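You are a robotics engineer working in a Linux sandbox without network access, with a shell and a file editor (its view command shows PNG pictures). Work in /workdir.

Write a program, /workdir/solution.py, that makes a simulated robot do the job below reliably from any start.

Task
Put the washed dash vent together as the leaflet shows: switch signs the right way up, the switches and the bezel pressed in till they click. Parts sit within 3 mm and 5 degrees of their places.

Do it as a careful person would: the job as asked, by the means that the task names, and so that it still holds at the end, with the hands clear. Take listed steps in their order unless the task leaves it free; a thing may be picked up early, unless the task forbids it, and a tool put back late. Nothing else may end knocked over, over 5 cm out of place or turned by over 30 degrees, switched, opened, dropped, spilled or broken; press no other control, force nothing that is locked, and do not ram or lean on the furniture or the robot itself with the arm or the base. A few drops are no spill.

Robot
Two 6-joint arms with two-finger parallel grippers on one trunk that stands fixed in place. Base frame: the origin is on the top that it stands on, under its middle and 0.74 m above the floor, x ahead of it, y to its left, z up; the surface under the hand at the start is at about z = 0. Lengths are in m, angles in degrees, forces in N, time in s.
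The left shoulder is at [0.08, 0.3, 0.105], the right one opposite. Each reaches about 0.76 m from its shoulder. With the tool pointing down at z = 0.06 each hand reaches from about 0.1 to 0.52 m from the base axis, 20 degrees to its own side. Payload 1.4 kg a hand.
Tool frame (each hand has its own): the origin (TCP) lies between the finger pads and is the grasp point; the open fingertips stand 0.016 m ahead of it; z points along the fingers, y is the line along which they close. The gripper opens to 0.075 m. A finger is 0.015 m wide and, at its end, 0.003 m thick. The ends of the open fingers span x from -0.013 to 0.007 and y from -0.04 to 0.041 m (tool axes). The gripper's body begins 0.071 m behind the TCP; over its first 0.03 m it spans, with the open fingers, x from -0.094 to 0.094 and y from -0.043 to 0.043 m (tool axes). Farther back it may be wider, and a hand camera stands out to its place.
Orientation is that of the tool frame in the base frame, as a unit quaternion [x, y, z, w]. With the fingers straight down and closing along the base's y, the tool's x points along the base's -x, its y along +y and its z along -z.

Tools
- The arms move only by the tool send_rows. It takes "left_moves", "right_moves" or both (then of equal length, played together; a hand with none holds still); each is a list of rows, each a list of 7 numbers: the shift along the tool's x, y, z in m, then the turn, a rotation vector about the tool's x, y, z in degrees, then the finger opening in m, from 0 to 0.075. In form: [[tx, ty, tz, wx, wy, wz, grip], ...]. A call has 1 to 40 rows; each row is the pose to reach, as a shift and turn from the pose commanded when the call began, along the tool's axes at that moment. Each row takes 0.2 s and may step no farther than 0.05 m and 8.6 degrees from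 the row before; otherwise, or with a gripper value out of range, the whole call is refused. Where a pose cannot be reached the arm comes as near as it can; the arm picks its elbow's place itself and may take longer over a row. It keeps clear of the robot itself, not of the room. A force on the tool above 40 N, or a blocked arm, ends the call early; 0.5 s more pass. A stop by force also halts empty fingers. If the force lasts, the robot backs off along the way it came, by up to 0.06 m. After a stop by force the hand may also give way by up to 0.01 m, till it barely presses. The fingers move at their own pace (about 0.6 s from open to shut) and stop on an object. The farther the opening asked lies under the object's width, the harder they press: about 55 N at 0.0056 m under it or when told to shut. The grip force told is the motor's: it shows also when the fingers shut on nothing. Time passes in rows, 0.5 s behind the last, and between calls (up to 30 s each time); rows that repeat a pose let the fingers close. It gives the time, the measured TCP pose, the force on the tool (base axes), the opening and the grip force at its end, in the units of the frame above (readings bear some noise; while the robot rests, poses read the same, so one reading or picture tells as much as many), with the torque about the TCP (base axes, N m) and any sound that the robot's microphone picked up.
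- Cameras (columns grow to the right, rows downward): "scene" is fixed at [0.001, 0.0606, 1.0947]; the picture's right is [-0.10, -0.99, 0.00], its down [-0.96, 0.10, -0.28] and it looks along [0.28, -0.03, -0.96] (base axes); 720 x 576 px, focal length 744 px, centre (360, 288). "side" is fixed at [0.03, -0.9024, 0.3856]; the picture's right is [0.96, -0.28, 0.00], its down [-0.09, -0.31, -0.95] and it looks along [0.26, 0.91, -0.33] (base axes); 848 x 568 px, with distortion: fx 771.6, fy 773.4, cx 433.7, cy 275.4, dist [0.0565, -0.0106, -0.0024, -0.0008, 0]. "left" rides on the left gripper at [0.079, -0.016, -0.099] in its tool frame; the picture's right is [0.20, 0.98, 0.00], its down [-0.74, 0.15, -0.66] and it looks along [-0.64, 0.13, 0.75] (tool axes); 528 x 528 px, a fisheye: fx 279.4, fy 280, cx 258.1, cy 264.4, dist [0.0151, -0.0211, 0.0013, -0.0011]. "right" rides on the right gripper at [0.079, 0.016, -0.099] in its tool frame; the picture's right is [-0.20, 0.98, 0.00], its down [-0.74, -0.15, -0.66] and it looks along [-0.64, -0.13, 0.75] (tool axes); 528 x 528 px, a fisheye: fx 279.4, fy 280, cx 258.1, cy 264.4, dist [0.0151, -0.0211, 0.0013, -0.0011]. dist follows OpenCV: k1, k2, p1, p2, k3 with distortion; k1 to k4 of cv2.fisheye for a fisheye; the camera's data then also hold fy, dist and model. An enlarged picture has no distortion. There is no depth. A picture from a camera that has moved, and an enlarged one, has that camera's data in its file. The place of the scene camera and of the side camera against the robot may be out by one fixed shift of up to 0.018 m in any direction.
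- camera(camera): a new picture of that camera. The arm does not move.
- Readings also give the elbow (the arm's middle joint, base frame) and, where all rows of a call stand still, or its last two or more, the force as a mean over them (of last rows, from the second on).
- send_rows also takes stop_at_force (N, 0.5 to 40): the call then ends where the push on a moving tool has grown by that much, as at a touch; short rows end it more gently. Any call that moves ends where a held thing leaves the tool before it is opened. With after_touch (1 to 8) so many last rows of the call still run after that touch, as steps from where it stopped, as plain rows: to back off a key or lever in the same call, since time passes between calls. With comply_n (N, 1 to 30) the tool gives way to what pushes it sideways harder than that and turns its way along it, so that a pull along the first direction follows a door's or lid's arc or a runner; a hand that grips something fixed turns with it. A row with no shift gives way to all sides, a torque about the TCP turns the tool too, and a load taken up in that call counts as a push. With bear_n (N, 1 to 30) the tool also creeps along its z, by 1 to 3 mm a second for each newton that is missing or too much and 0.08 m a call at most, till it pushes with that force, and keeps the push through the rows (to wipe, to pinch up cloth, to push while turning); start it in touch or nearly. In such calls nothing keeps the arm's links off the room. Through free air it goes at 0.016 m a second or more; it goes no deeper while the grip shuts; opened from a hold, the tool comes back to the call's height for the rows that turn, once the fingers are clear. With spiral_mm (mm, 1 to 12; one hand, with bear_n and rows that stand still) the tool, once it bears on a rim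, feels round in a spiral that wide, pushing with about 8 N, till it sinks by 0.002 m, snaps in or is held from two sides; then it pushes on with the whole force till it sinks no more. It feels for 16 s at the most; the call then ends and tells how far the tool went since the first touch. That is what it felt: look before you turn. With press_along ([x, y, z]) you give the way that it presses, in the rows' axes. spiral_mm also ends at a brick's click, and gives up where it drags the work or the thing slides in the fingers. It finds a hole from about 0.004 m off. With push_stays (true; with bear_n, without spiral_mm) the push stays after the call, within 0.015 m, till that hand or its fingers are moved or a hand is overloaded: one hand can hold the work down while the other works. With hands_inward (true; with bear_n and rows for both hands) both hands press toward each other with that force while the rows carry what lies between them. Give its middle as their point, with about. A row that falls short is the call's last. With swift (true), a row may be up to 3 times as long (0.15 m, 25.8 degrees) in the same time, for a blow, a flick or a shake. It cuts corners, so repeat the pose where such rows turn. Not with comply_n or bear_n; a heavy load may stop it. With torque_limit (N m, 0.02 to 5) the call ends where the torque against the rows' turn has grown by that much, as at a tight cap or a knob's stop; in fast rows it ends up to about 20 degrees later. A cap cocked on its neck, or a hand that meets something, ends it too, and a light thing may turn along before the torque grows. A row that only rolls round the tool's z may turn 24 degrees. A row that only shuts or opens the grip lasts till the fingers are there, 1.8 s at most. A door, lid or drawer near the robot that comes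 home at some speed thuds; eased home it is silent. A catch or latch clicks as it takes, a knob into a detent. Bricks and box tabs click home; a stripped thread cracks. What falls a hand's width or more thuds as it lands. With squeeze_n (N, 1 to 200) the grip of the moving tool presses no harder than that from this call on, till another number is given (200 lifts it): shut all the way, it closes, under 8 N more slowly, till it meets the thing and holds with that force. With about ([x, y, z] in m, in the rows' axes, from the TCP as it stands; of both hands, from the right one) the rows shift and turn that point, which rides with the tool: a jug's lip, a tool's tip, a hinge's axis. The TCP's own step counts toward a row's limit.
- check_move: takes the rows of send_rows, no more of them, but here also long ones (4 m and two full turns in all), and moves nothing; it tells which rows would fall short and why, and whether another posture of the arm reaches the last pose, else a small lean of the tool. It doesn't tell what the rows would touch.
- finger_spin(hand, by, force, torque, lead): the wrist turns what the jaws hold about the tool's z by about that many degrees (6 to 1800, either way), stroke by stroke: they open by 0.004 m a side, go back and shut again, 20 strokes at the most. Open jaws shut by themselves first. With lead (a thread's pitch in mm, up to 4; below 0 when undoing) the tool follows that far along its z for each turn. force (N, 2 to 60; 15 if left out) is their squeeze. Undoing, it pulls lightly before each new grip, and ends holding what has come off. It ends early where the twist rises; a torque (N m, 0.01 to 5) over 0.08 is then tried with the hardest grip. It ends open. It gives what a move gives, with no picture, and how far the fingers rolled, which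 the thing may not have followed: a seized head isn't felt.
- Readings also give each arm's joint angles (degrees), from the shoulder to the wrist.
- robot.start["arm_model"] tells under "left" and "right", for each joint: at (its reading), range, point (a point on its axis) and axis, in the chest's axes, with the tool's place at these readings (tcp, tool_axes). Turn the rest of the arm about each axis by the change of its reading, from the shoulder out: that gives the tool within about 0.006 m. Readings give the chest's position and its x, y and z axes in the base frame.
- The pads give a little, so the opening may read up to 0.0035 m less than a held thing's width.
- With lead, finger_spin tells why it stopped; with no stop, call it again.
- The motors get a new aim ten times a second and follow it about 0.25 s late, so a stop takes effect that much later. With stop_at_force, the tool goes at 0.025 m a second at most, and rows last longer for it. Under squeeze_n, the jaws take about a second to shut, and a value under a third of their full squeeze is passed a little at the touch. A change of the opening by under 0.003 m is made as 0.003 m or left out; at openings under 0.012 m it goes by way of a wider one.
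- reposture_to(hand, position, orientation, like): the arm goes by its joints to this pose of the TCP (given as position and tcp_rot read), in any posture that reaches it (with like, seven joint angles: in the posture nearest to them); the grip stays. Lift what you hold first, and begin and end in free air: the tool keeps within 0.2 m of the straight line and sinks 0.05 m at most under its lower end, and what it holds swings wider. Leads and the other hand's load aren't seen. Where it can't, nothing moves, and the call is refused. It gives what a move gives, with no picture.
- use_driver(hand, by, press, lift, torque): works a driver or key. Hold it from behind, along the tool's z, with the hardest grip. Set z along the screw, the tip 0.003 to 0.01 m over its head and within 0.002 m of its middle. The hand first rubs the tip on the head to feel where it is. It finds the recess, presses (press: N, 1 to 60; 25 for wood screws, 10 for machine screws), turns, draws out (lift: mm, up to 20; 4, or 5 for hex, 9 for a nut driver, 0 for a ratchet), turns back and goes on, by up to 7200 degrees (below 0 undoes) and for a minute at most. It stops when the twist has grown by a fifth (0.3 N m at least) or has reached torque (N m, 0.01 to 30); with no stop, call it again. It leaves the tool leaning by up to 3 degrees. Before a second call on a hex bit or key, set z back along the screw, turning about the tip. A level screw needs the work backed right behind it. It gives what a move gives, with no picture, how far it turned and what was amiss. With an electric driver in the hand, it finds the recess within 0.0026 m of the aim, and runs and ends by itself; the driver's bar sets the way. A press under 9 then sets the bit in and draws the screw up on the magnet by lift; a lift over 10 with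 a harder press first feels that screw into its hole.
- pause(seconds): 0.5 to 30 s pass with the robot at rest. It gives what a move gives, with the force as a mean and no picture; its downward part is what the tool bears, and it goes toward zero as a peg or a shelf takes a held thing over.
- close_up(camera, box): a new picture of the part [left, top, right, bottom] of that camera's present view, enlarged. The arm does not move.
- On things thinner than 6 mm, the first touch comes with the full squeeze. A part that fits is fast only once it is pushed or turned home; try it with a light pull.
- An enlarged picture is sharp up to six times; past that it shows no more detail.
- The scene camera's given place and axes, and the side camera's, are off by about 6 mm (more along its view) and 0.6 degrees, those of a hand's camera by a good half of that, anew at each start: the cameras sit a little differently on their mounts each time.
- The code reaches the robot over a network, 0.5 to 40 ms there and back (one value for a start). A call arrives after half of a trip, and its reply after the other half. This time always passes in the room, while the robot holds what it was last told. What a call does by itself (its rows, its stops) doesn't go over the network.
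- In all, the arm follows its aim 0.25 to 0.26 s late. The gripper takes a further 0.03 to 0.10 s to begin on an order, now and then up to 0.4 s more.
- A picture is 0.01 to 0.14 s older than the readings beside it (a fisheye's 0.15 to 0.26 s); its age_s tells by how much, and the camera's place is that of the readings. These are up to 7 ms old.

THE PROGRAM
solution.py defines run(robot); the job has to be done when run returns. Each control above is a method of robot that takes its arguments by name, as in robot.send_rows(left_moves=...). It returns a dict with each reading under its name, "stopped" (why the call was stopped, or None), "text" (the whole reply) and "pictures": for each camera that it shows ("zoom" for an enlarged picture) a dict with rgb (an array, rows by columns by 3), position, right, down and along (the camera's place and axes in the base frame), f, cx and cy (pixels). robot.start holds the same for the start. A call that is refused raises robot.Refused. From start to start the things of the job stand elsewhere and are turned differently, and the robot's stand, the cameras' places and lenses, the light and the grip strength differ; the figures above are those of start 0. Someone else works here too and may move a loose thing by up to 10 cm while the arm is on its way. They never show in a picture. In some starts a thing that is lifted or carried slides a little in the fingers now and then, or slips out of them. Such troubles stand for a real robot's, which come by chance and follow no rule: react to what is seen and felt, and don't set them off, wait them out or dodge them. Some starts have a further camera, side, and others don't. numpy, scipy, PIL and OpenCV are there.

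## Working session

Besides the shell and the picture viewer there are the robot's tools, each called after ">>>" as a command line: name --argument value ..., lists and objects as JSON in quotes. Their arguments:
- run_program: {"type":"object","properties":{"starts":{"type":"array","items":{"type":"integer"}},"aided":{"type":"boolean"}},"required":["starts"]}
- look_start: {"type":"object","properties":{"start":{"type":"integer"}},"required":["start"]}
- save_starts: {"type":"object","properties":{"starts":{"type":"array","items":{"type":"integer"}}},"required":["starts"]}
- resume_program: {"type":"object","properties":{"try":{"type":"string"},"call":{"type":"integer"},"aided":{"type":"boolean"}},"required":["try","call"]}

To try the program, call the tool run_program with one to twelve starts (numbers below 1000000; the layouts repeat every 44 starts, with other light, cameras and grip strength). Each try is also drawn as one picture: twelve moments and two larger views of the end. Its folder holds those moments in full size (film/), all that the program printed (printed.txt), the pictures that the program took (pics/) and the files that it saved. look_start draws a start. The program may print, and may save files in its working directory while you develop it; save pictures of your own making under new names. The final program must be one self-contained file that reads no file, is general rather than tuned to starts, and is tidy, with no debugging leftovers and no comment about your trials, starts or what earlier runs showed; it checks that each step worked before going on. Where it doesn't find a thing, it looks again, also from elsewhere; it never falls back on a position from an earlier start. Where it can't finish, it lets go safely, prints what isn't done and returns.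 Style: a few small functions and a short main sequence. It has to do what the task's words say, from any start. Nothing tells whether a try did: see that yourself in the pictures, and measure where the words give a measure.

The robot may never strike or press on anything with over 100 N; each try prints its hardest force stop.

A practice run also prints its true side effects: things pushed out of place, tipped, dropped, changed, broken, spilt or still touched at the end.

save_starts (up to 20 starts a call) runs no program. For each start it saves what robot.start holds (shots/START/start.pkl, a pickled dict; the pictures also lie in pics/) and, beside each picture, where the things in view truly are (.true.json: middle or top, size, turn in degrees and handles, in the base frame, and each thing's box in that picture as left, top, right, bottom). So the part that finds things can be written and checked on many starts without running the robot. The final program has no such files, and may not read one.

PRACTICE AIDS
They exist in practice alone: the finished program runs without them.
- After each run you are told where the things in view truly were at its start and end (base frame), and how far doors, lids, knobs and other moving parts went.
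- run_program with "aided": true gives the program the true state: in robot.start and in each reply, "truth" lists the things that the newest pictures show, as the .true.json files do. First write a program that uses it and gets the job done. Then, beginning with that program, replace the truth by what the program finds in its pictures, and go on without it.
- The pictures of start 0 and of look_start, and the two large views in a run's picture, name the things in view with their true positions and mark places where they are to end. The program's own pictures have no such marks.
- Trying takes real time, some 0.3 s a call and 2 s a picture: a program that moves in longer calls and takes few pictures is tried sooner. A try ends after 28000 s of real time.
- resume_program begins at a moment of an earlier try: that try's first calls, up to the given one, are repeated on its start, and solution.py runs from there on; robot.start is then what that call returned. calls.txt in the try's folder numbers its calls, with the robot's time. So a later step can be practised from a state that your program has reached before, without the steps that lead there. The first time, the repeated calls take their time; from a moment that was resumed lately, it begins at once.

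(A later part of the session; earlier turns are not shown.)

```bash
cd /workdir && cat src/f_arm.py src/g_ground.py; sed -n 95,234p src/c_parts.py
```

```text
# ---------------------------------------------------------------- an arm

BAND = np.array([0.33, 0.65, 0.68, 0.45, 0.33, 0.42])       # how far friction lets each joint rest from its aim
SHAKE = np.array([0.6, 1.0, -1.1, 0.8, 0.5, 0.8])           # a swing that frees each joint
PLAY = np.array([0.35, 0.1, 0.1, 0.1, 0.2, 0.2])            # the share of that lag that the link adds to its motor's
LOCAL = np.array([0.15, 0.12, 0.15, 0.2, 0.2, 0.25])        # joint errors that hold only near one posture
FIRST_DOUBT = spread(15, 15, 4, 0.6, 0.6, 1, 2, 2, 2, 0.4, 0.4, 0.4, 1, 1, 1, 2, 2, 2.5, 0.01, 0.1, 0.15, 0.3, 0.3, 0.01, *LOCAL)
BALLS = np.array([55, 45, 45, 60, 40, 40, 45, 40, 45, 45, 75, 35, 25, 35])


class Setback(Exception):
    """A step did not come out as it should."""


class Arm:
    """One arm. It learns how its true poses in the work frame differ from its readings.

    errors holds the base's and the tool's offsets, the joints' offsets, their give under weight, and local errors.
    """

    def __init__(self, robot, side):
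        start = robot.start
        self.robot, self.side, self.sign = robot, side, 1 if side == "left" else -1
        self.load, self.hold, self.play = None, None, 0.0     # the part in hand, its grip, and how far that may be off
        self.mounted, self.clicked, self.shunned = 0.0, False, []
        self.chain = Chain(start["arm_model"][side],
                           pose(np.array(start["chest position"]) * 1000, np.array(start["chest axes"]).T))
        self.read(start)
        self.aim, self.grip, self.base = self.joints.copy(), 75.0, np.eye(4)
        self.wide = Picture(start["pictures"][side])
        self.mount = inv(self.chain.forward(self.joints)) @ self.wide.pose
        self.mount[:3, 3] = 79, np.copysign(16.3, self.mount[1, 3]), -99.8
        self.errors = np.r_[np.zeros(18), 0, 0.05, 0.1, 0.8, 0.6, 0, np.zeros(6)]
        self.doubt = FIRST_DOUBT.copy()

    def read(self, reply):
        joints = np.array(reply[self.side + "_joint angles"])[self.chain.used]
        told = pose(np.array(reply[self.side + "_position"]) * 1000,
                    Rotation.from_quat(reply[self.side + "_tcp_rot"]).as_matrix())
        tool = self.chain.forward(joints)
        slopes = gap(tool, self.chain.forward(joints + 0.01 * np.eye(6))) / 0.01
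        self.joints = joints + np.linalg.solve(slopes @ slopes.T + 1.5 * np.eye(6), slopes @ gap(tool, told))
        self.opening, self.reply = reply[self.side + "_opening"] * 1000, reply
        self.clicked |= any(sound in str(reply.get("heard")) for sound in ("snap", "click"))
        self.force = np.array(reply.get(self.side + "_mean force", reply[self.side + "_ft_force"]))

    def bend(self, joints, errors):
        return errors[..., 12:18] + errors[..., 18:24] * self.chain.loads(joints) + errors[..., 24:]

    def tool_at(self, joints, errors=None):
        errors = self.errors if errors is None else errors
        chain = self.chain.forward(joints + self.bend(joints, errors))
        return twist(errors[..., :6]) @ self.base @ chain @ twist(errors[..., 6:12])

    def tool(self, errors=None):
        return self.tool_at(self.joints - PLAY * np.clip(self.aim - self.joints, -2 * BAND, 2 * BAND), errors)

    def eye(self):
        return self.tool() @ self.mount

    def solve(self, goals):
        """The joint readings at which the tool truly has these poses."""
        joints = self.chain.solve(inv(self.stand()) @ goals @ inv(twist(self.errors[6:12])))
        return joints - self.bend(joints - self.bend(joints, self.errors), self.errors)

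    def stand(self):
        """The base's pose in the work frame."""
        return twist(self.errors[:6]) @ self.base

    def shoulder(self):
        return place(self.stand(), self.chain.points[0])

    def balls(self, joints):
        """Centres of balls that cover the arm and its hand, of the sizes in BALLS."""
        shoulder, elbow, bend, wrist = np.moveaxis(self.chain.hinges(self.chain.links(joints))[0][..., 1:5, :], -2, 0)
        motor = (self.chain.links(joints)[..., 3, :, :] @ np.r_[self.chain.points[4] - (45, 0, 0), 1])[..., :3]
        bones = np.stack([*np.linspace(shoulder, elbow, 4), *np.linspace(elbow, bend, 4)[1:], wrist, motor], axis=-2)
        hand = place(self.tool_at(joints), [(-45, 0, -125), (-40, 0, -65), (-10, 0, -10), (40, 0, -120), (90, 0, -110)])
        return np.concatenate([place(self.stand(), bones), hand], axis=-2)

    def eye_slopes(self):
        """How the work frame, as the camera sees it, moves with each of the errors."""
        nudged = self.tool(self.errors + 0.01 * np.eye(len(self.errors))) @ self.mount
        return gap(inv(self.eye()), inv(nudged)).T / 0.01

    def doubt_at(self, frame):
        """The covariance of where the camera should see a pose of the work frame."""
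        slopes = carry(frame) @ self.eye_slopes()
        return slopes @ self.doubt @ slopes.T

    def learn(self, fit):
        """Takes in a fit of the fixtures."""
        slopes = self.eye_slopes()
        self.doubt = inv(inv(self.doubt) + slopes.T @ fit.knowledge @ slopes)
        self.errors = self.errors + self.doubt @ slopes.T @ fit.knowledge @ gap(inv(self.eye()), fit.frame)

    def look(self, points=None, masked=True):
        """A picture of the hand's camera: the whole view, or enlarged round these points of the work frame."""
        if points is None:
            picture = Picture(self.robot.camera(camera=self.side)["pictures"][self.side])
        else:
            picture = enlarged(self.robot, self.side, self.wide, place(inv(self.eye()), points))
        for corners in fingers(self.opening) + [palm(self.opening)] if masked else ():
            picture.block(place(inv(self.mount), corners), 0.8)
        return picture

    def find_mount(self):
        """Finds where the camera sits on the hand, from where it sees the fingers."""
        outline = Shape(*map(Block, fingers(self.opening)))
        outline.sharp[:] = False
        outline.one[outline.points[:, 2] < -49] = outline.two[outline.points[:, 2] < -49] = 0
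        picture = self.look(place(self.tool(), box(10, self.opening + 30, (-40, 25))), masked=False)
        guesses = [shift(z=nearer) @ inv(self.mount) for nearer in range(-16, 17, 4)]
        fit = search_edges(picture, outline, guesses, 70, told_in(inv(self.mount), spread(8, 8, 8, 0.3, 0.3, 0.3)), scale=2, tries=8)
        note("mount", self.side, "%.2f" % fit.support, inv(fit.frame)[:3, 3])
        if fit.support > max(self.mounted, 0.55):
            self.mount, self.mounted = inv(fit.frame), fit.support

    def rows(self, path):
        steps = gap(self.chain.forward(self.aim), self.chain.forward(np.array(path))) / (1000, 1000, 1000, 1, 1, 1)
        return [[*step, self.grip / 1000] for step in steps.tolist()]

    def meets_body(self, joints):
        """Whether the robot would stop short of a posture to keep clear of itself."""
        rows = np.array(self.rows(np.linspace(self.aim, joints, 11)[1:]))
        for before, row in zip(rows[:, 3:6], rows[1:, 3:6]):
            row -= 360 * unit(row) * (norm(row - before) > 180)
        text = self.robot.check_move(**{self.side + "_moves": rows.tolist()})["text"]
        return "posture" in text and "other arm" not in text

    def send(self, path, **options):
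        """Runs the aim through these joint angles and tells why it stopped, if it did."""
        before = self.joints
        for first in range(0, len(path), 40):
            piece = path[first:first + 40]
            self.read(self.robot.send_rows(**{self.side + "_moves": self.rows(piece)}, **options))
            self.aim, stopped = np.array(piece[-1]), self.reply["stopped"]
            if stopped and "blocked" in stopped and np.abs(self.aim - self.joints).max() < 1.5:
                self.aim, stopped = self.joints.copy(), None
            if stopped or "out of reach" in self.reply["text"]:
                note("   short", self.reply["stopped"], self.joints, self.aim)
                self.aim = self.joints.copy()
                break
        kept = np.exp(-0.01 - norm(self.joints - before) / 60)
        scale = np.r_[np.ones(24), np.full(6, kept)]
        self.errors, self.doubt = self.errors * scale, self.doubt * np.outer(scale, scale)
        self.doubt[24:, 24:] += np.diag(LOCAL ** 2 * (1 - kept ** 2))
        return stopped

    def spaced(self, stops, longest=42.0):
        """Joint angles that lead through the stops, in steps of the tool of up to that many mm."""
        path = []
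        for start, stop in zip(stops, stops[1:]):
            tools = self.chain.forward(np.linspace(start, stop, 7))
            steps = 6 * gap(tools[:-1], tools[1:])
            count = int(np.maximum(norm(steps[:, :3], axis=1), 5.6 * norm(steps[:, 3:], axis=1)).max() / longest) + 1
            path += list(np.linspace(start, stop, count + 1)[1:])

    def travel(self, stops, longest=42.0):
        path = self.spaced([self.aim, *stops, stops[-1], stops[-1]], longest)
        for piece in np.array_split(path, len(path) // 41 + 1):
            stopped = self.send(piece)
            self.aim = np.clip(self.aim, self.joints - 1.5 * BAND, self.joints + 1.5 * BAND)
            if stopped or np.abs(piece[-1] - self.joints).max() > 5:
                raise Setback(f"the {self.side} arm fell short ({stopped})")

    def set_grip(self, opening, **options):
        self.grip = float(np.clip(opening, 0, 75))
        self.send([self.aim], **options)

    def glide(self, goal, step=6.0, band=BAND):
        """Goes straight to a pose, with each joint's aim ahead by what its friction takes."""
        way = gap(self.tool(), goal)
        count = int(max(norm(way[:3]), 2 * norm(way[3:])) / step) + 1
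        path = self.solve(self.tool() @ twist(np.outer(np.arange(1, count + 1) / count, way)))
        if self.chain.room(path).min() < 0.3:
            raise Setback(f"the {self.side} arm is at the end of its reach")
        path += band * np.clip((path - self.joints) / 0.25, -1, 1)
        if stopped := self.send(self.spaced([self.aim, *path, path[-1]])):
            raise Setback(f"the {self.side} arm was stopped ({stopped})")

    def reach(self, goal, step=6.0):
        """Glides to a pose, and again where it has come to rest off it, then with the lag that each joint has shown."""
        band = BAND
        for _ in range(3):
            self.glide(goal, step, band)
            note("    reach", gap(goal, self.tool()), "lag", (self.aim - self.joints) / BAND, "short", (self.solve(goal) - self.joints) / BAND)
            if norm(gap(goal, self.tool())[:3]) < 2:
                break
            band = np.clip((self.aim - self.joints) * np.sign(self.solve(goal) - self.joints), BAND, 2.2 * BAND)

    def settle(self, goal):
        """Comes to rest at a near pose with a dying swing, which friction can't hold short of it."""
        swing = self.solve(goal) + np.outer(np.r_[np.linspace(1.3, 0.3, 12) * (-1) ** np.arange(12), 0], SHAKE)
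        for _ in range(2):
            self.send(self.spaced([self.aim, *swing]))
            self.aim = self.joints.copy()
            if np.abs(gap(goal, self.tool())).max() < 1.5:
                break

# ---------------------------------------------------------------- keeping clear

MARGIN = 14     # a hand on its way stays this far from everything
LOOSE = 32      # no loose part stands higher than this
PARKED = np.array([-140, 10, 80, 80, 90, 0.0])


class Ground:
    """The height of what stands on the table, in cells of 1 mm."""

    LOW, SIZE = np.array([-450, -900]), np.array([1000, 1800])

    def __init__(self, items):
        self.heights, self.widened = np.zeros(self.SIZE[::-1], np.int16), {}
        solids = [(solid, frame, place(frame, solid.corners)) for shape, frame in items for solid in shape.solids]
        for solid, frame, corners in sorted(solids, key=lambda item: item[2][:, 2].max()):
            rings = [self.cell(place(frame, ring)) for ring in solid.rings] or [cv2.convexHull(self.cell(corners))]
            cv2.fillPoly(self.heights, rings, int(round(corners[:, 2].max())))

    def cell(self, points):
        return np.clip(np.round(points[..., :2] - self.LOW), 0, self.SIZE - 1).astype(np.int32)

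    def clearance(self, points, beside):
        """How far each set of points is above all that is within that many mm beside it."""
        if beside not in self.widened:
            disc = cv2.getStructuringElement(cv2.MORPH_ELLIPSE if beside < 15 else cv2.MORPH_RECT, (2 * beside + 1,) * 2)
            self.widened[beside] = cv2.dilate(self.heights, disc)
        column, row = np.moveaxis(self.cell(points), -1, 0)
        return (points[..., 2] - self.widened[beside][row, column]).min(axis=-1)


def arm_clear(arm, ground, joints):
    """How far the forearm and the wrist keep off the ground."""
    return ground.clearance(arm.balls(joints)[..., 4:9, :], 50) - 50


def apart(balls, other_balls):
    """How far two arms are from each other."""
    return (norm(balls[..., :, None, :] - other_balls[..., None, :, :], axis=-1) - BALLS - BALLS[:, None]).min(axis=(-1, -2))


def bulk(arm):
    """Points of the hand and of what it holds, in the tool's frame."""
    carried = [place(inv(arm.hold["pose"]), arm.load.shape.points[::4])] if arm.load else []
    return np.vstack(hand_points(round(max(arm.opening, arm.grip))) + carried)


def route(arm, other, ground, goal):
    """The shortest free way to a posture, by way of raised postures at either end."""
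    points, other_balls = bulk(arm), other.balls(other.joints)

    def margins(joints):
        hand = place(arm.tool_at(joints), points)
        return np.array([arm.chain.room(joints), ground.clearance(hand, MARGIN) - MARGIN, ground.clearance(hand, 2) - MARGIN,
                         hand[..., 2].min(axis=-1) - LOOSE - MARGIN, arm_clear(arm, ground, joints),
                         apart(arm.balls(joints), other_balls)]).T

    def free(start, end):
        along = margins(np.linspace(start, end, int(np.abs(end - start).max() / 1.5) + 2))
        return (along > np.minimum(along[[0, -1]].min(axis=0), 0) - 1.5).all()

    def raised(joints):
        lifted = arm.solve(pose([(0, 0, z) for z in (25, 50, 90, 140)]) @ arm.tool_at(joints))
        leaned = joints + np.outer((6, 12, 20, 30), (0, -1, 0, 0, 0, 0))
        folded = np.array([(joints[0] - swing, -15, 85, pitch, 90, joints[5]) for swing in (0, 30) for pitch in (40, 70)])
        near, folded = (stops[margins(stops).min(axis=1) > 0] for stops in (np.vstack([lifted, leaned]), folded))
        stops = [[stop] for stop in (*near, *folded) if free(joints, stop)]
        return [[]] + stops + [way + [stop] for way in stops[:3] for stop in folded if free(way[0], stop)]

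    if free(arm.joints, goal):
        return [goal]
    ways = [([arm.joints] + first, last[::-1] + [goal]) for first, last in itertools.product(raised(arm.joints), raised(goal))]
    for first, last in sorted(ways, key=lambda way: norm(np.diff(way[0] + way[1], axis=0), axis=1).sum()):
        if free(first[-1], last[0]):
            return [stop for stop in first[1:] + last for _ in range(2)][:-1]
    raise Setback(f"the {arm.side} arm finds no free way")
                       for z, x0, x1, inner, outer in pair]) for side in (1, -1) for pair in zip(sections, sections[1:])]


def palm(opening, front=-50):
    return box((-94, 14), 2 * max(45, opening / 2 + 28), (-95, front))


def hand_body(opening):
    """The fingers' roots, their slide, its motor, the camera and the camera's stalk."""
    roots = np.vstack([box((-62, 8), opening + 45, (-50, -50)), box((-94, 12), opening + 56, (-71, -62))])
    return [roots, palm(opening, -71), box((-76, -12), 62, (-175, -95)), box((74, 106), 66, (-126, -95)), box((-12, 80), 40, (-135, -108))]


@functools.cache
def hand_shape(opening):
    return Shape(*map(unseen, fingers(opening) + [palm(opening)]))


@functools.cache
def hand_points(opening):
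    """Points along the edges of the fingers, and of the rest of the hand."""
    return [np.vstack([np.vstack([corners, Shape(Block(corners), spacing=spacing).points]) for corners in blocks])
            for blocks, spacing in ((fingers(opening), 6), (hand_body(opening), 25))]


# ---------------------------------------------------------------- the kinds of parts

GRIP = np.dtype([("pose", float, (4, 4)), ("width", float), ("price", float), ("seats", bool), ("floor", bool)])
FROM_ABOVE, ALL_ROUND = range(-50, 51, 10), range(0, 360, 10)
FROM_BOTH_FACES = [*range(-40, 41, 10), *range(140, 221, 10)]
ONE_WAY, EITHER_WAY, EVERY_WAY, ACROSS = yaws([0]), yaws((0, 180)), yaws(ALL_ROUND), turn(z=90)


def grips(at, across, width, pitches, short=0.0, price=0.0, seats=False, floor=False):
    """Poses of the tool that close along a part's axis, on a point or that far short of it.

    Some can seat the part, and some need the fingertips on the floor.
    """
    axis = {"x": turn(z=90), "y": np.eye(4), "z": turn(x=90)}[across]
    return np.array([(shift(*at) @ axis @ turn(y=180 + pitch) @ turn(z=flip) @ shift(z=-PINCH - short), width, price, seats, floor)
                     for pitch in pitches for flip in (0, 180)], GRIP)


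def resting(shape, tilt):
    """The pose of a shape that lies on the table, so tilted, with its middle over the origin."""
    corners = place(tilt, shape.corners)
    return shift(*-(corners.max(axis=0) + corners.min(axis=0))[:2] / 2, -corners[:, 2].min()) @ tilt


class Kind:
    """What is known of a kind of part.

    tint bounds its first solid's colour against the table's: brightness, red over green, green over blue.
    tilts are the ways it can lie, of which the first so many are steady, and homes its places in the racks.
    twins are the turns that leave it as it is, and guises those that leave its outline so.
    travel is how far it goes down from the mouth of its place; push is the opening of the fingers that press it home.
    """

    def __init__(self, name, shape, tint, tilts, steady, homes, grip_sets, travel, twins=EITHER_WAY, guises=ONE_WAY, push=None):
        self.name, self.shape, self.tint, self.homes = name, shape, np.array(tint), homes
        self.travel, self.twins, self.guises, self.push = travel, np.array(twins), guises, push
        self.rests, self.grips = np.array([resting(shape, tilt) for tilt in tilts]), np.concatenate(grip_sets)
        self.steady = (self.rests[:steady, None] @ self.twins[:2]).reshape(-1, 4, 4)
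        self.radius = norm(shape.corners[:, :2], axis=1).max()
        self.yaws, self.leeway = yaws(np.arange(0, 360, min(10, 250 / self.radius))), max(16, self.radius / 3.2)
        self.fitting = {}

    def matches(self, tints):
        return ((tints > self.tint[0]) & (tints < self.tint[1])).all(axis=-1)

    def twin(self, frame, like):
        """That twin of a pose which is turned most like another pose."""
        twins = frame @ self.twins
        return twins[norm(gap(like, twins)[:, 3:], axis=1).argmin()]


def vane_kind(name, shape, tint, lying, homes, length, height, travel, *grip_sets):
    """A vane can also be taken near an end, by its faces or its edges, or by a tab with the hand leaning over the blade."""
    for end in (1, -1):
        tab = grips((end * (length / 2 + 8.2), 0, 17 - height), "z", 8, FROM_BOTH_FACES, 3, 4, floor=True)
        grip_sets += (tab[(end * tab["pose"][:, 0, 0] < 0) & (end * tab["pose"][:, 0, 2] > -0.2)],
                      grips((end * 28, 0, -height / 2), "z", height, FROM_BOTH_FACES, 3, 0.5, floor=True),
                      grips((end * 28, 0, -5.5), "y", 4, FROM_ABOVE, price=1.5))
    return Kind(name, shape, tint, [turn(x=lying), turn()], 1, [shift(*home) @ ACROSS for home in homes], grip_sets, travel)


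def switch_kind(name, shape, tint, pocket):
    tilts = [turn(), turn(x=76), turn(x=-76), turn(y=76), turn(y=-76), turn(x=180)]
    grip_sets = [grips((0, 0, -4.5), "y", 26, FROM_ABOVE, seats=True), grips((0, 0, -5.5), "y", 26, range(60, 301, 10)),
                 grips((0, 0, -5.5), "x", 24, ALL_ROUND), grips((0, 0, -22), "x", 17.2, range(130, 231, 10), price=0.5)]
    return Kind(name, shape, tint, tilts, 6, [shift(165, pocket, 30)], grip_sets, 15, ONE_WAY, yaws((0, 90, 180, 270)), push=0)


DARK, PALE = ((-1.9, -0.12, -0.14), (-0.6, 0.12, 0.1)), ((-0.5, -0.07, -0.1), (0.6, 0.07, 0.07))
BLUE = (-1.1, -0.7, -0.9), (0.1, -0.12, -0.25)
BLADE_GRIPS = grips((0, 0, -5.5), "y", 4, FROM_ABOVE, seats=True)
SHORT = vane_kind("short vane", SHORT_VANE, DARK, 90, [(x, -275, 27) for x in (-30, 2, 34, 66)], 73.6, 23, 35.2, BLADE_GRIPS)
LONG = vane_kind("long vane", LONG_VANE, PALE, 90, [(x, 275, 29) for x in (-20, 12, 76, 140)], 83.6, 25, 7.5, BLADE_GRIPS)
SLIDER = vane_kind("slider vane", SLIDER_VANE, BLUE, 83, [(x, 275, 29) for x in (44, 108)], 83.6, 25, 7.5,
                   grips((0, 0, 0), "y", 8, FROM_ABOVE, seats=True), grips((0, 0, -9.25), "z", 31.5, FROM_BOTH_FACES, 2, 1, floor=True))
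THUMBWHEEL = Kind("thumbwheel", WHEEL, PALE, [turn(), turn(x=64), turn(x=90)], 1, [shift(115, y, 19) for y in (-300, -250)],
                  [grips((0, 0, 0), "y", 9, ALL_ROUND, 9.5, seats=True), grips((0, 0, 0), "x", 28, ALL_ROUND, price=1)], 21,
                  [turn(y=roll) @ way for roll in ALL_ROUND for way in EITHER_WAY])
HAZARD_SWITCH = switch_kind("hazard switch", HAZARD, ((-1.5, 0.75, -0.4), (-0.1, 1.9, 0.08)), -275)
DEMISTER_SWITCH = switch_kind("demister switch", DEMISTER, ((-1.1, 0.1, 0.66), (0, 0.42, 2.4)), -327)
LOCK_SWITCH = switch_kind("lock switch", LOCK, DARK, -223)
FRONT = Kind("bezel", BEZEL, ((-1.3, 0.3, 0), (-0.1, 0.8, 0.45)), [turn()], 1, [],
             [grips((x, 0, 0), "y", 46, range(-30, 31, 10), seats=True) for x in (-11.5, 11.5)], 9.5, push=36)
KINDS = {FRONT: 1, SLIDER: 2, HAZARD_SWITCH: 1, DEMISTER_SWITCH: 1, SHORT: 4, LOCK_SWITCH: 1, LONG: 4, THUMBWHEEL: 2}


class Part:
    """A part and where it was last seen. It is sighted once it is known which way it lies, and seated once it is home."""

    def __init__(self, kind, frame):
        self.kind, self.shape, self.frame, self.score = kind, kind.shape, frame, 0.0
        self.sighted, self.seated, self.tries = False, False, 0

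    def corners(self):
        return place(self.frame, self.shape.corners)

    def middle(self):
        return self.corners().mean(axis=0)

    def holds(self, point):
        """Whether a point lies in the part, or nearly."""
        return any(solid.depth(place(inv(self.frame), [point]))[0] > -5 for solid in self.shape.solids)

    def at_home(self):
        return any(norm((self.frame - home)[:3, 3]) < 3 for home in self.kind.homes)

    def on_housing(self):
        return (abs(self.middle()[:2]) < (50, 147)).all()

    def is_near(self, frame, distance, angle):
        off = gap(self.kind.twin(frame, self.frame), self.frame)
        return norm(off[:3]) < distance and norm(off[3:]) < angle

    def move(self, frame):
        self.frame = self.kind.twin(frame, self.frame)
```

```bash
cd /workdir && awk '$1+0>=102 && $1+0<=103' runs/063_start120/log.txt | grep "short" | cut -c1-150; echo; awk '$1+0>=1568 && $1+0<=1592' runs/063_start120/log.txt | grep "long vane" | cut -c1-150; grep -n "SURROUNDS\|^TRUNK\|^RACKS\|^FIXTURES" src/*.py | head; ls runs/063_start120 | grep -v "^s[0-9]" | head -30; ls *.py
```

```text
 102.5    examine short vane [ -30.1 -275.2   27.1] support 0.91 0.85 tint 0.17 count 0.21
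 102.5    examine short vane [   1.6 -274.5   26.8] support 0.66 0.50 tint 0.08 count 0.21
 102.5    examine short vane [  33.9 -275.2   27.1] support 0.92 0.87 tint 0.33 count 0.21
 102.5    examine short vane [  65.9 -275.2   27.1] support 0.92 0.85 tint 0.50 count 0.21
 102.5    examine short vane [ 227.2 -250.1    2. ] support 0.31 0.30 tint 0.29 count 0.30
 102.5    examine short vane [-251.6 -153.5   23. ] support 0.38 0.19 tint 0.42 count 0.30
 102.5    examine short vane [128.6 -62.7  23. ] support 0.80 0.56 tint 0.83 count 0.27
 102.5 plan short vane cost 11.0 first 3.0
 102.5 pick short vane right [  34. -275.   27.] width 4.0 tool z [ 0.   6.4 -7.7] (0, 0)

1568.6    examine long vane [-17.2 275.   28.4] support 0.53 0.09 tint 0.00 count 0.19
1568.6    examine long vane [ 14.3 275.5  28.6] support 0.53 0.12 tint 0.00 count 0.19
1568.6    examine long vane [ 77.3 275.   28.8] support 0.57 0.15 tint 0.00 count 0.18
1568.6    examine long vane [140.3 275.   29. ] support 0.57 0.10 tint 0.00 count 0.18
1568.6    examine long vane [ 254.1 -314.3    1.9] support 0.18 0.15 tint 1.00 count 0.24
1568.6    examine long vane [-92.1  77.    2. ] support 0.27 0.03 tint 1.00 count 0.26
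1568.6    examine long vane [  -3.2 -163.5   25.3] support 0.50 0.31 tint 0.04 count 0.12
1568.6    examine long vane [176.4  20.9  25. ] support 0.67 0.48 tint 0.00 count 0.14
1568.6    examine long vane [ 194.6 -245.5   25. ] support 0.61 0.33 tint 0.00 count 0.28
1568.6    examine long vane [167.5 267.4  25. ] support 0.79 0.41 tint 0.00 count 0.24
1568.6    examine long vane [-29.5 376.9  25. ] support 0.50 0.26 tint 1.00 count 0.29
1591.0    examine long vane [-20.1 275.2  28.9] support 0.23 0.19 tint 0.00 count 0.20
1591.0    examine long vane [ 12.2 275.1  29.5] support 0.19 0.18 tint 0.00 count 0.19
1591.0    examine long vane [ 77.5 274.9  32.2] support 0.47 0.17 tint 0.00 count 0.20
1591.0    examine long vane [139.6 274.8  27.8] support 0.56 0.20 tint 0.00 count 0.19
1591.0    examine long vane [-73.5  92.2  24.9] support 0.37 0.15 tint 1.00 count 0.26
1591.0    examine long vane [ 301.  -273.9    2.1] support 0.58 0.53 tint 0.38 count 0.17
1591.0    examine long vane [131.9  26.2   2. ] support 0.97 0.46 tint 0.00 count 0.08
1591.0    examine long vane [ 153.6 -136.7    1.9] support 0.40 0.34 tint 0.12 count 0.03
1591.0    examine long vane [156.5 106.3   2.4] support 0.95 0.78 tint 0.00 count 0.06
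1591.0    examine long vane [ 127.  -403.5    2.3] support 0.36 0.34 tint 0.33 count 0.13
1591.0    examine long vane [ 46.  158.9  24.8] support 0.39 0.25 tint 0.50 count 0.13
src/c_parts.py:30:RACKS = Shape(*racks(), spacing=2)
src/c_parts.py:31:FIXTURES = Shape(*HOUSING.solids, *RACKS.solids, Plate(oblong(0, 0, 116, 339.6, 2), [], 7, 0),
src/c_parts.py:34:SURROUNDS = Shape(*HOUSING.solids, *RACKS.solids, unseen(box(116, 340, (0, 7))), unseen(box((500, 540), 1800, (0, 1000))),
src/c_parts.py:36:TRUNK = Shape(unseen(box((-300, -10), 44, (0, 1000))),
src/j_bench.py:23:        self.fixed = [(SURROUNDS, np.eye(4)), (TRUNK, self.base), (LEAFLET_STAND, self.leaflet)]
calls.txt
film
film.png
log.txt
pics
printed.txt
solution.py
state_1679.pkl
state_2050.pkl
state_2886.pkl
state_6678.pkl
state_6862.pkl
state_6923.pkl
state_6975.pkl
state_7297.pkl
state_7492.pkl
state_8328.pkl
base0.py
build.py
dev.py
e1.py
e2.py
ed.py
final.py
lib.py
mkres.py
mont.py
p1.py
p10.py
p11.py
p12.py
p13.py
p14.py
p15.py
p16.py
p17.py
p18.py
p2.py
p3.py
p4.py
p5.py
p6.py
p7.py
p8.py
p9.py
sm.py
sn.py
solution.py
st1.py
st2.py
t1.py
t10.py
t11.py
t12.py
t13.py
t14.py
t15.py
t16.py
t17.py
t18.py
t2.py
t20.py
t21.py
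t22.py
t23.py
t24.py
t25.py
t26.py
t27.py
t28.py
t29.py
t3.py
t30.py
t31.py
t32.py
t33.py
t34.py
t35.py
t36.py
t37.py
t38.py
t39.py
t4.py
t40.py
t41.py
t42.py
t43.py
t44.py
t45.py
t46.py
t47.py
t48.py
t49.py
t5.py
t50.py
t51.py
t52.py
t53.py
t54.py
t55.py
t56.py
t57.py
t58.py
t59.py
t6.py
t60.py
t61.py
t62.py
t63.py
t64.py
t65.py
t66.py
t67.py
t68.py
t7.py
t70.py
t71.py
t72.py
t8.py
t9.py
tr.py
vl.py
x_cal.py
x_common.py
x_dev.py
x_fr.py
x_g.py
x_pr.py
x_r1.py
x_r2.py
x_r3.py
x_r4.py
x_r5.py
x_r6.py
x_res.py
x_s.py
x_sv.py
x_turn.py
x_v1.py
x_v2.py
x_v3.py
```

```bash
cd /workdir && sed -n 1,94p src/c_parts.py; cat src/b_shape.py; cat x_dev.py; cat mkres.py
```

```text
# ---------------------------------------------------------------- the vent
# The work frame lies on the table under the housing's middle, with y along the housing.

TOP, RACK_TOP = 68.0, 12.0


def unseen(corners):
    block = Block(corners)
    block.edges = []
    return block


def housing_top():
    holes = [oblong(x, 0, 18, 22) for x in (-27, 0, 27)]
    for side in (1, -1):
        holes += [notched(0, side * 67, 76, 86, (-19, 19), 8, (-23, 0, 23), 7, 4.6),
                  notched(0, side * 131, 34, 11, (), 0, (0,), 5, 5.6),
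                  circle(36, side * 131, 3.35), circle(-36, side * 131, 3.35)]
    return Plate(oblong(0, 0, 100, 294, 6), holes, TOP, 0)


def racks():
    pockets = [oblong(165, y, 19, 23) for y in (-327, -275, -223)] + [oblong(115, y, 26, 10.4) for y in (-300, -250)]
    return [Plate(oblong(60, 275, 210, 116, 3), [oblong(x, 275, 5.4, 85.2) for x in (44, 108)], RACK_TOP, 0),
            Plate(oblong(69.8, -275, 244.4, 160, 3), pockets, RACK_TOP, 0)]


HOUSING = Shape(housing_top(), spacing=1.5)
RACKS = Shape(*racks(), spacing=2)
FIXTURES = Shape(*HOUSING.solids, *RACKS.solids, Plate(oblong(0, 0, 116, 339.6, 2), [], 7, 0),
                 unseen(box(99, 293, (0, TOP - 0.3))), unseen(box(50, 335, (0, 27))), spacing=2)

SURROUNDS = Shape(*HOUSING.solids, *RACKS.solids, unseen(box(116, 340, (0, 7))), unseen(box((500, 540), 1800, (0, 1000))),
                  *(unseen(box(50, (side * 147, side * 168), (0, 27))) for side in (1, -1)))
TRUNK = Shape(unseen(box((-300, -10), 44, (0, 1000))),
              *(unseen([(x, y, z) for x, y in circle(*ring) for z in (0, top)])
                for *ring, top in ((0, 0, 52, 50), (0, 0, 40, 110), (60, 300, 40, 150), (60, -300, 40, 150))),
              *(unseen(box((24, 96), (y - 100, y + 100), (0, 2))) for y in (300, -300)))
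LEAFLET = Shape(Plate(oblong(150, 0, 300, 423), [], 0, -3), spacing=4)
LEANING = turn(y=-60)
LEAFLET_STAND = Shape(*(unseen(box((x - 3, 200), 425, (0, 12 + min(x + 10, 150) * 1.74))) for x in range(0, 150, 10)))


def bevelled(x, y, low, high, bevel):
    sizes = np.array([x, y, high - low]) - 2 * bevel * (1 - np.eye(3))
    return Block(np.vstack([box(*size) for size in sizes]) + (0, 0, (low + high) / 2))


def vane(length, height, span, *knob):
    """A vane along x, with its origin on the middle of its upper edge and a tab at each end."""
    return Shape(bevelled(length, 4, -height, 0, 0.9), Block(box(span, 3.6, (13 - height, 21 - height))), *knob)


def drum(sides, *sizes):
    """A round body along y, from the radius and the length of each of its steps."""
    return Block([(x, y, z) for radius, length in sizes for y in (-length / 2, length / 2) for x, z in circle(0, 0, radius, sides)])


def bezel():
    holes = [oblong(0, 0, 79.6, 27.5)]
    for side in (1, -1):
        holes += [oblong(0, side * 67, 73.4, 87.9), oblong(0, side * 131, 30.2, 12.6)]
    return Shape(Plate(oblong(0, 0, 110, 302, 8), holes, 0, -17), spacing=2)


def switch(*sign):
    """A switch, with its origin on its cap and x up its sign. Each outline of the sign is given by its left half."""
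    outlines = [half + [(x, -y) for x, y in half[::-1] if y] for half in sign]
    return Shape(Block(np.vstack([box(24, 26, (-12, -1.5)), box(22, 24, (-12, 0))])), Block(box(17.2, 21.2, (-28, -11))),
                 *(Plate(outline, [], 0.05, 0) for outline in outlines), spacing=0.8)


SHORT_VANE = vane(73.6, 23, 90)
LONG_VANE = vane(83.6, 25, 98)
SLIDER_VANE = Shape(bevelled(21.6, 8, -7.5, 6.5, 1.1), *LONG_VANE.solids)
WHEEL = Shape(drum(24, (14.9, 7.4), (14.1, 9)), drum(12, (2.4, 18.4)), spacing=0.8)
HAZARD = switch([(8.3, 0), (-7.35, 9.5)], [(2.95, 0), (-4.8, 5.1)])
DEMISTER = switch([(7.4, 5.85), (-2.45, 9.4), (-2.45, 4.45), (2.9, 4.45), (2.9, 2.45), (-2.45, 2.45), (-2.45, 1), (2.9, 1)],
                  [(-3.1, 1), (-8.1, 1)])
LOCK = switch([(8, 0), (7.3, 2), (5.3, 3.5), (2.6, 4.05), (1.7, 4.05), (1.7, 6.2), (-7.75, 6.2)],
              [(6.5, 0), (5.9, 1.3), (4.3, 2.25), (1.7, 2.5)])
BEZEL = bezel()


# ---------------------------------------------------------------- the hand, in its tool frame

PINCH = 11.0    # parts are gripped this far ahead of the TCP, 5 mm short of the fingertips


def fingers(opening):
    """Both fingers, as blocks between sections (z, x from, x to, inner face, outer face)."""
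    sections = (16, -4.8, 6.1, 0, 2.9), (-11.4, -25.5, 6.3, 0, 7.5), (-50, -61.7, 8, 3.2, 22.1)
    return [np.vstack([box((x0, x1), side * (opening / 2 + np.array([inner, outer])), (z, z))

# ---------------------------------------------------------------- shapes

class Block:
    """A convex solid."""

    def __init__(self, corners):
        hull = ConvexHull(corners)
        self.corners = hull.points[hull.vertices]
        self.planes = np.unique(hull.equations.round(5), axis=0)
        self.edges, self.rings = [], []
        for face, (simplex, others) in enumerate(zip(hull.simplices, hull.neighbors)):
            for skipped, other in enumerate(others):
                one, two = hull.equations[face, :3], hull.equations[other, :3]
                if other > face and one @ two < 0.9999:
                    self.edges.append((*hull.points[np.delete(simplex, skipped)], one, two))

    def depth(self, points):
        return -(points @ self.planes[:, :3].T + self.planes[:, 3]).max(axis=1)

    def hides(self, points, eye):
        start = points @ self.planes[:, :3].T + self.planes[:, 3] + 0.05
        slope = (eye - points) @ self.planes[:, :3].T + 1e-9
        crossing = -start / slope
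        enter = np.where(slope < 0, crossing, 0).max(axis=1)
        return np.maximum(enter, 0) < np.where(slope > 0, crossing, 1).min(axis=1)


class Plate:
    """A flat top with holes, seen from above. Outlines are lists of (x, y)."""

    def __init__(self, outline, holes, top, bottom):
        self.top, self.bottom, self.low = top, bottom, np.min(outline, axis=0) - 1
        self.corners = np.array([(x, y, z) for x, y in outline for z in (top, bottom)])
        self.solid = np.zeros(self.cell(np.max(outline, axis=0) + 1)[::-1], np.uint8)
        self.rings = [np.c_[ring, np.full(len(ring), top)] for ring in [outline] + holes]
        self.edges, up = [], np.array([0, 0, 1.0])
        for number, ring in enumerate([outline] + holes):
            cv2.fillPoly(self.solid, [self.cell(np.array(ring))], 1 if number == 0 else 2)
            self.edges += [(np.r_[a, top], np.r_[b, top], up, up) for a, b in zip(ring, np.roll(ring, -1, axis=0))]

    def cell(self, points):
        return np.round(np.clip(points - self.low, 0, 1000) * 4).astype(np.int32)

    def under(self, points):
        """What lies under each point: 0 nothing, 1 the plate, 2 a hole in it."""
        column, row = np.clip(self.cell(points[:, :2]), 0, np.array(self.solid.shape[::-1]) - 1).T
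        return self.solid[row, column]

    def depth(self, points):
        return np.full(len(points), -np.inf)

    def pierced(self, points):
        """Whether any of the points lies well inside it."""
        solid = np.all([self.under(points + corner) == 1 for corner in box(4, 4, 0)], axis=0)
        return (solid & (points[:, 2] < self.top - 3)).any()

    def hides(self, points, eye):
        part = (self.top - points[:, 2]) / (eye[2] - points[:, 2] + 1e-9)
        crossed = self.under(points + part[:, None] * (eye - points))
        return (points[:, 2] < self.top - 0.05) & ((crossed == 1) | (crossed == 0) & (self.under(points) > 0))


class Shape:
    """Solids, with points spaced along their edges."""

    def __init__(self, *solids, spacing=1.0):
        self.solids, rows = solids, []
        self.corners = np.vstack([solid.corners for solid in solids])
        for solid in solids:
            for start, end, one, two in solid.edges:
                count = max(1, round(norm(end - start) / spacing))
                points = start + np.outer((np.arange(count) + 0.5) / count, end - start)
                for other in solids:
                    if other is not solid:
                        points = points[other.depth(points) < -0.02]
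                rows += [np.r_[point, unit(end - start), one, two] for point in points]
        self.points, self.along, self.one, self.two = np.hsplit(np.array(rows).reshape(-1, 12), 4)
        self.sharp = (self.one * self.two).sum(axis=1) < 0.6
        self.sharp |= (self.one == self.two).all(axis=1)

    def hides(self, points, eye):
        return np.any([solid.hides(points, eye) for solid in self.solids], axis=0)

    def showing(self, eye):
        """Which edge points show from that place."""
        sight = unit(eye - self.points)
        one, two = (sight * self.one).sum(axis=1) > 0.02, (sight * self.two).sum(axis=1) > 0.02
        seen = np.flatnonzero((one ^ two) | (one & two & self.sharp))
        return seen[~self.hides(self.points[seen], eye)]


def box(x, y, z):
    """Corners of a box; a side is given by its two ends or, about zero, by its length."""
    return np.array(list(itertools.product(*[(-s / 2, s / 2) if np.isscalar(s) else s for s in (x, y, z)])), float)


def around(points, margin):
    """The corners of a box that holds these points with a margin."""
    return box(*zip(points.min(axis=0) - margin, points.max(axis=0) + margin))


def oblong(x, y, size_x, size_y, radius=0.0):
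    arc = np.radians(np.linspace(0, 90, 5 if radius else 1))
    ring = []
    for quarter, (sign_x, sign_y) in enumerate(((1, 1), (-1, 1), (-1, -1), (1, -1))):
        middle = np.array([x + sign_x * (size_x / 2 - radius), y + sign_y * (size_y / 2 - radius)])
        ring += [middle + radius * np.array([np.cos(a), np.sin(a)]) for a in arc + quarter * np.pi / 2]
    return ring


def circle(x, y, radius, sides=12):
    return [np.array([x + radius * np.cos(a), y + radius * np.sin(a)]) for a in np.arange(sides) * 2 * np.pi / sides]


def notched(x, y, size_x, size_y, notches_x, depth_x, notches_y, depth_y, width):
    """An oblong with notches that run out along x (at the given y) and along y (at the given x)."""
    ring = []
    for sign in (1, -1):
        for half, other, notches, depth, order in ((size_x / 2, size_y / 2, notches_x, depth_x, 1),
                                                   (size_y / 2, size_x / 2, notches_y, depth_y, -1)):
            side = [(half, -other)]
            for at in notches:
                side += [(half, at - width / 2), (half + depth, at - width / 2),
                         (half + depth, at + width / 2), (half, at + width / 2)]
            ring += [np.array([x, y]) + sign * np.array((a, b) if order == 1 else (-b, a)) for a, b in side]
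    return ring

import os, time, pickle, sys, traceback
np.set_printoptions(precision=1, suppress=True, linewidth=200)
_log=open('log.txt','w'); _clock=[0.0]; _t0=time.time(); _truth=[[]]; _W=[None]; _n=[0]
def note(*a): print('%6.1f'%_clock[0],*a,file=_log,flush=True)
sys.stderr=_log
ALL=[SHORT]*4+[SLIDER]*2+[LONG]*4+[THUMBWHEEL]*2+[HAZARD_SWITCH,DEMISTER_SWITCH,LOCK_SWITCH,FRONT]
class Spy:
    def __init__(s,robot):
        s.robot,s.start,s.Refused=robot,robot.start,robot.Refused; _truth[0]=T=robot.start.get('truth',[])
        for nm,dy,ds in (('short vane',275,(-30,2,34,66)),('long vane',-275,(-20,12,76,140))):
            for t in T:
                if t['name']==nm and t['tilt']==0 and _W[0] is None:
                    c=np.array(t['centre'])*1000; xs=[c[0]-d for d in ds if abs((c[0]-d-20+25)%50-25)<1.5 and 200<c[0]-d<330]
                    if xs: _W[0]=np.array([xs[0],c[1]+dy,0])
    def __getattr__(s,name):
        def call(**k):
            r=getattr(s.robot,name)(**k); _n[0]+=1; _clock[0]=r.get('clock',_clock[0])
            if r.get('truth') and r.get('pictures'): _truth[0]=r['truth']
            if name=='send_rows':
                extra={a:b for a,b in k.items() if 'moves' not in a}
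                if r['stopped'] or 'bear_n' in extra or any(w in r['text'] for w in ('click','thud','sound','heard')):
                    note('   CALL',_n[0],extra and list(extra),r['stopped'],'|',' / '.join(l[:260] for l in r['text'].splitlines() if not l.startswith(('left_','right_','chest','clock','truth')))[:500])
            return r
        return call
def true_of(part,frame=None):
    if _W[0] is None: return None
    frame=part.frame if frame is None else frame; cs=part.shape.corners; mid=place(frame,(cs.max(0)+cs.min(0))/2)
    T=[t for t in _truth[0] if t['name'].endswith(part.kind.name) and 'centre' in t]
    if not T: return None
    t=min(T,key=lambda t:norm(np.array(t['centre'])*1000-_W[0]-mid)); c=np.array(t['centre'])*1000-_W[0]
    return dict(centre=c,err=mid-c,tilt=t['tilt'],yaw=t['yaw'],mytilt=np.degrees(np.arccos(np.clip(frame[2,2],-1,1))))
def vs(part,frame=None):
    t=true_of(part,frame)
    return '' if t is None else 'TRUE %s err %s tilt %d/%d yaw %d'%(t['centre'].round(),t['err'],t['tilt'],t['mytilt'],t['yaw'])
def _draw(pic, items, others=()):
    im=np.clip(255*(pic.rgb[:,:,::-1]/255.)**0.7,0,255).astype(np.uint8).copy()
    for k,(shape,frame) in enumerate(items):
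        for u in pic.edges_of(shape,frame,others,most=250)[1]:
            cv2.circle(im,(int(round(u[0]*16)),int(round(u[1]*16))),10,[(0,255,0),(255,0,255)][k%2],-1,cv2.LINE_AA,4)
    return im
_snaps=[0]
def _name(shape):
    for k,v in globals().items():
        if v is shape: return k
def snap(name,pic,items,others=(),**keep):
    _snaps[0]+=1; tag='s%03d_%s'%(_snaps[0],name); print('         [%s]'%tag,file=_log,flush=True)
    cv2.imwrite(tag+'.jpg',_draw(pic,items,others))
    if keep: pickle.dump(dict(keep,png=cv2.imencode('.png',pic.rgb)[1],blocked=cv2.imencode('.png',pic.blocked)[1],focal=pic.focal,centre=pic.centre,fisheye=pic.fisheye,
        items=[(_name(s),f) for s,f in items],others=[(_name(s),f) for s,f in others if _name(s)],truth=_truth[0],W=_W[0]),open(tag+'.pkl','wb'))
def _flat(o):
    if isinstance(o,(Kind,Shape)): return ('G',_name(o))
    if isinstance(o,Spy): return ('S',)
    return None
def keep(bench):
    memo={}
    def enc(o):
        if _flat(o): return _flat(o)
        if isinstance(o,list): return ('L',[enc(x) for x in o])
        if isinstance(o,tuple): return ('T',[enc(x) for x in o])
        if type(o).__name__ in ('Bench','Arm','Chain','Part','SceneCamera','Picture','Fit'):
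            if id(o) in memo: return ('R',id(o))
            memo[id(o)]=1; return ('O',type(o).__name__,id(o),{k:enc(v) for k,v in o.__dict__.items() if k not in('maps','reply')})
        return ('V',o)
    pickle.dump((enc(bench),_W[0]),open('state_%d.pkl'%_n[0],'wb')); note('state',_n[0])
def restore(robot,path):
    memo={}
    def dec(e):
        if e[0]=='G': return globals()[e[1]]
        if e[0]=='S': return robot
        if e[0]=='L': return [dec(x) for x in e[1]]
        if e[0]=='T': return tuple(dec(x) for x in e[1])
        if e[0]=='R': return memo[e[1]]
        if e[0]=='V': return e[1]
        o=memo[e[2]]=object.__new__(globals()[e[1]]); o.__dict__.update({k:dec(v) for k,v in e[3].items()}); e[1]=='Picture' and setattr(o,'maps',{}); return o
    e,_W[0]=pickle.load(open(path,'rb')); _n[0]=int(path.split('_')[-1][:-4]); b=dec(e)
    b.__dict__.setdefault('dropped',False); b.watcher=None
    return b
# mkres.py RUN STATE first [last]: a build that goes on from a saved state with JOB[first:last]
import sys,subprocess
run,state,first=sys.argv[1:4]; last=sys.argv[4] if len(sys.argv)>4 else ''
open('x_res.py','w').write('''
def run(robot):
    bench=restore(Spy(robot),'/workdir/runs/%s/state_%s.pkl'); bench.watcher=None
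    for step in JOB[%s:%s]:
        if not persist(bench,install,*step,tries=4): break
    for arm in bench.arms: persist(bench,Bench.park,arm)
'''%(run,state,first,last))
subprocess.run('python3 build.py x_dev.py x_r1.py x_res.py',shell=True)
```

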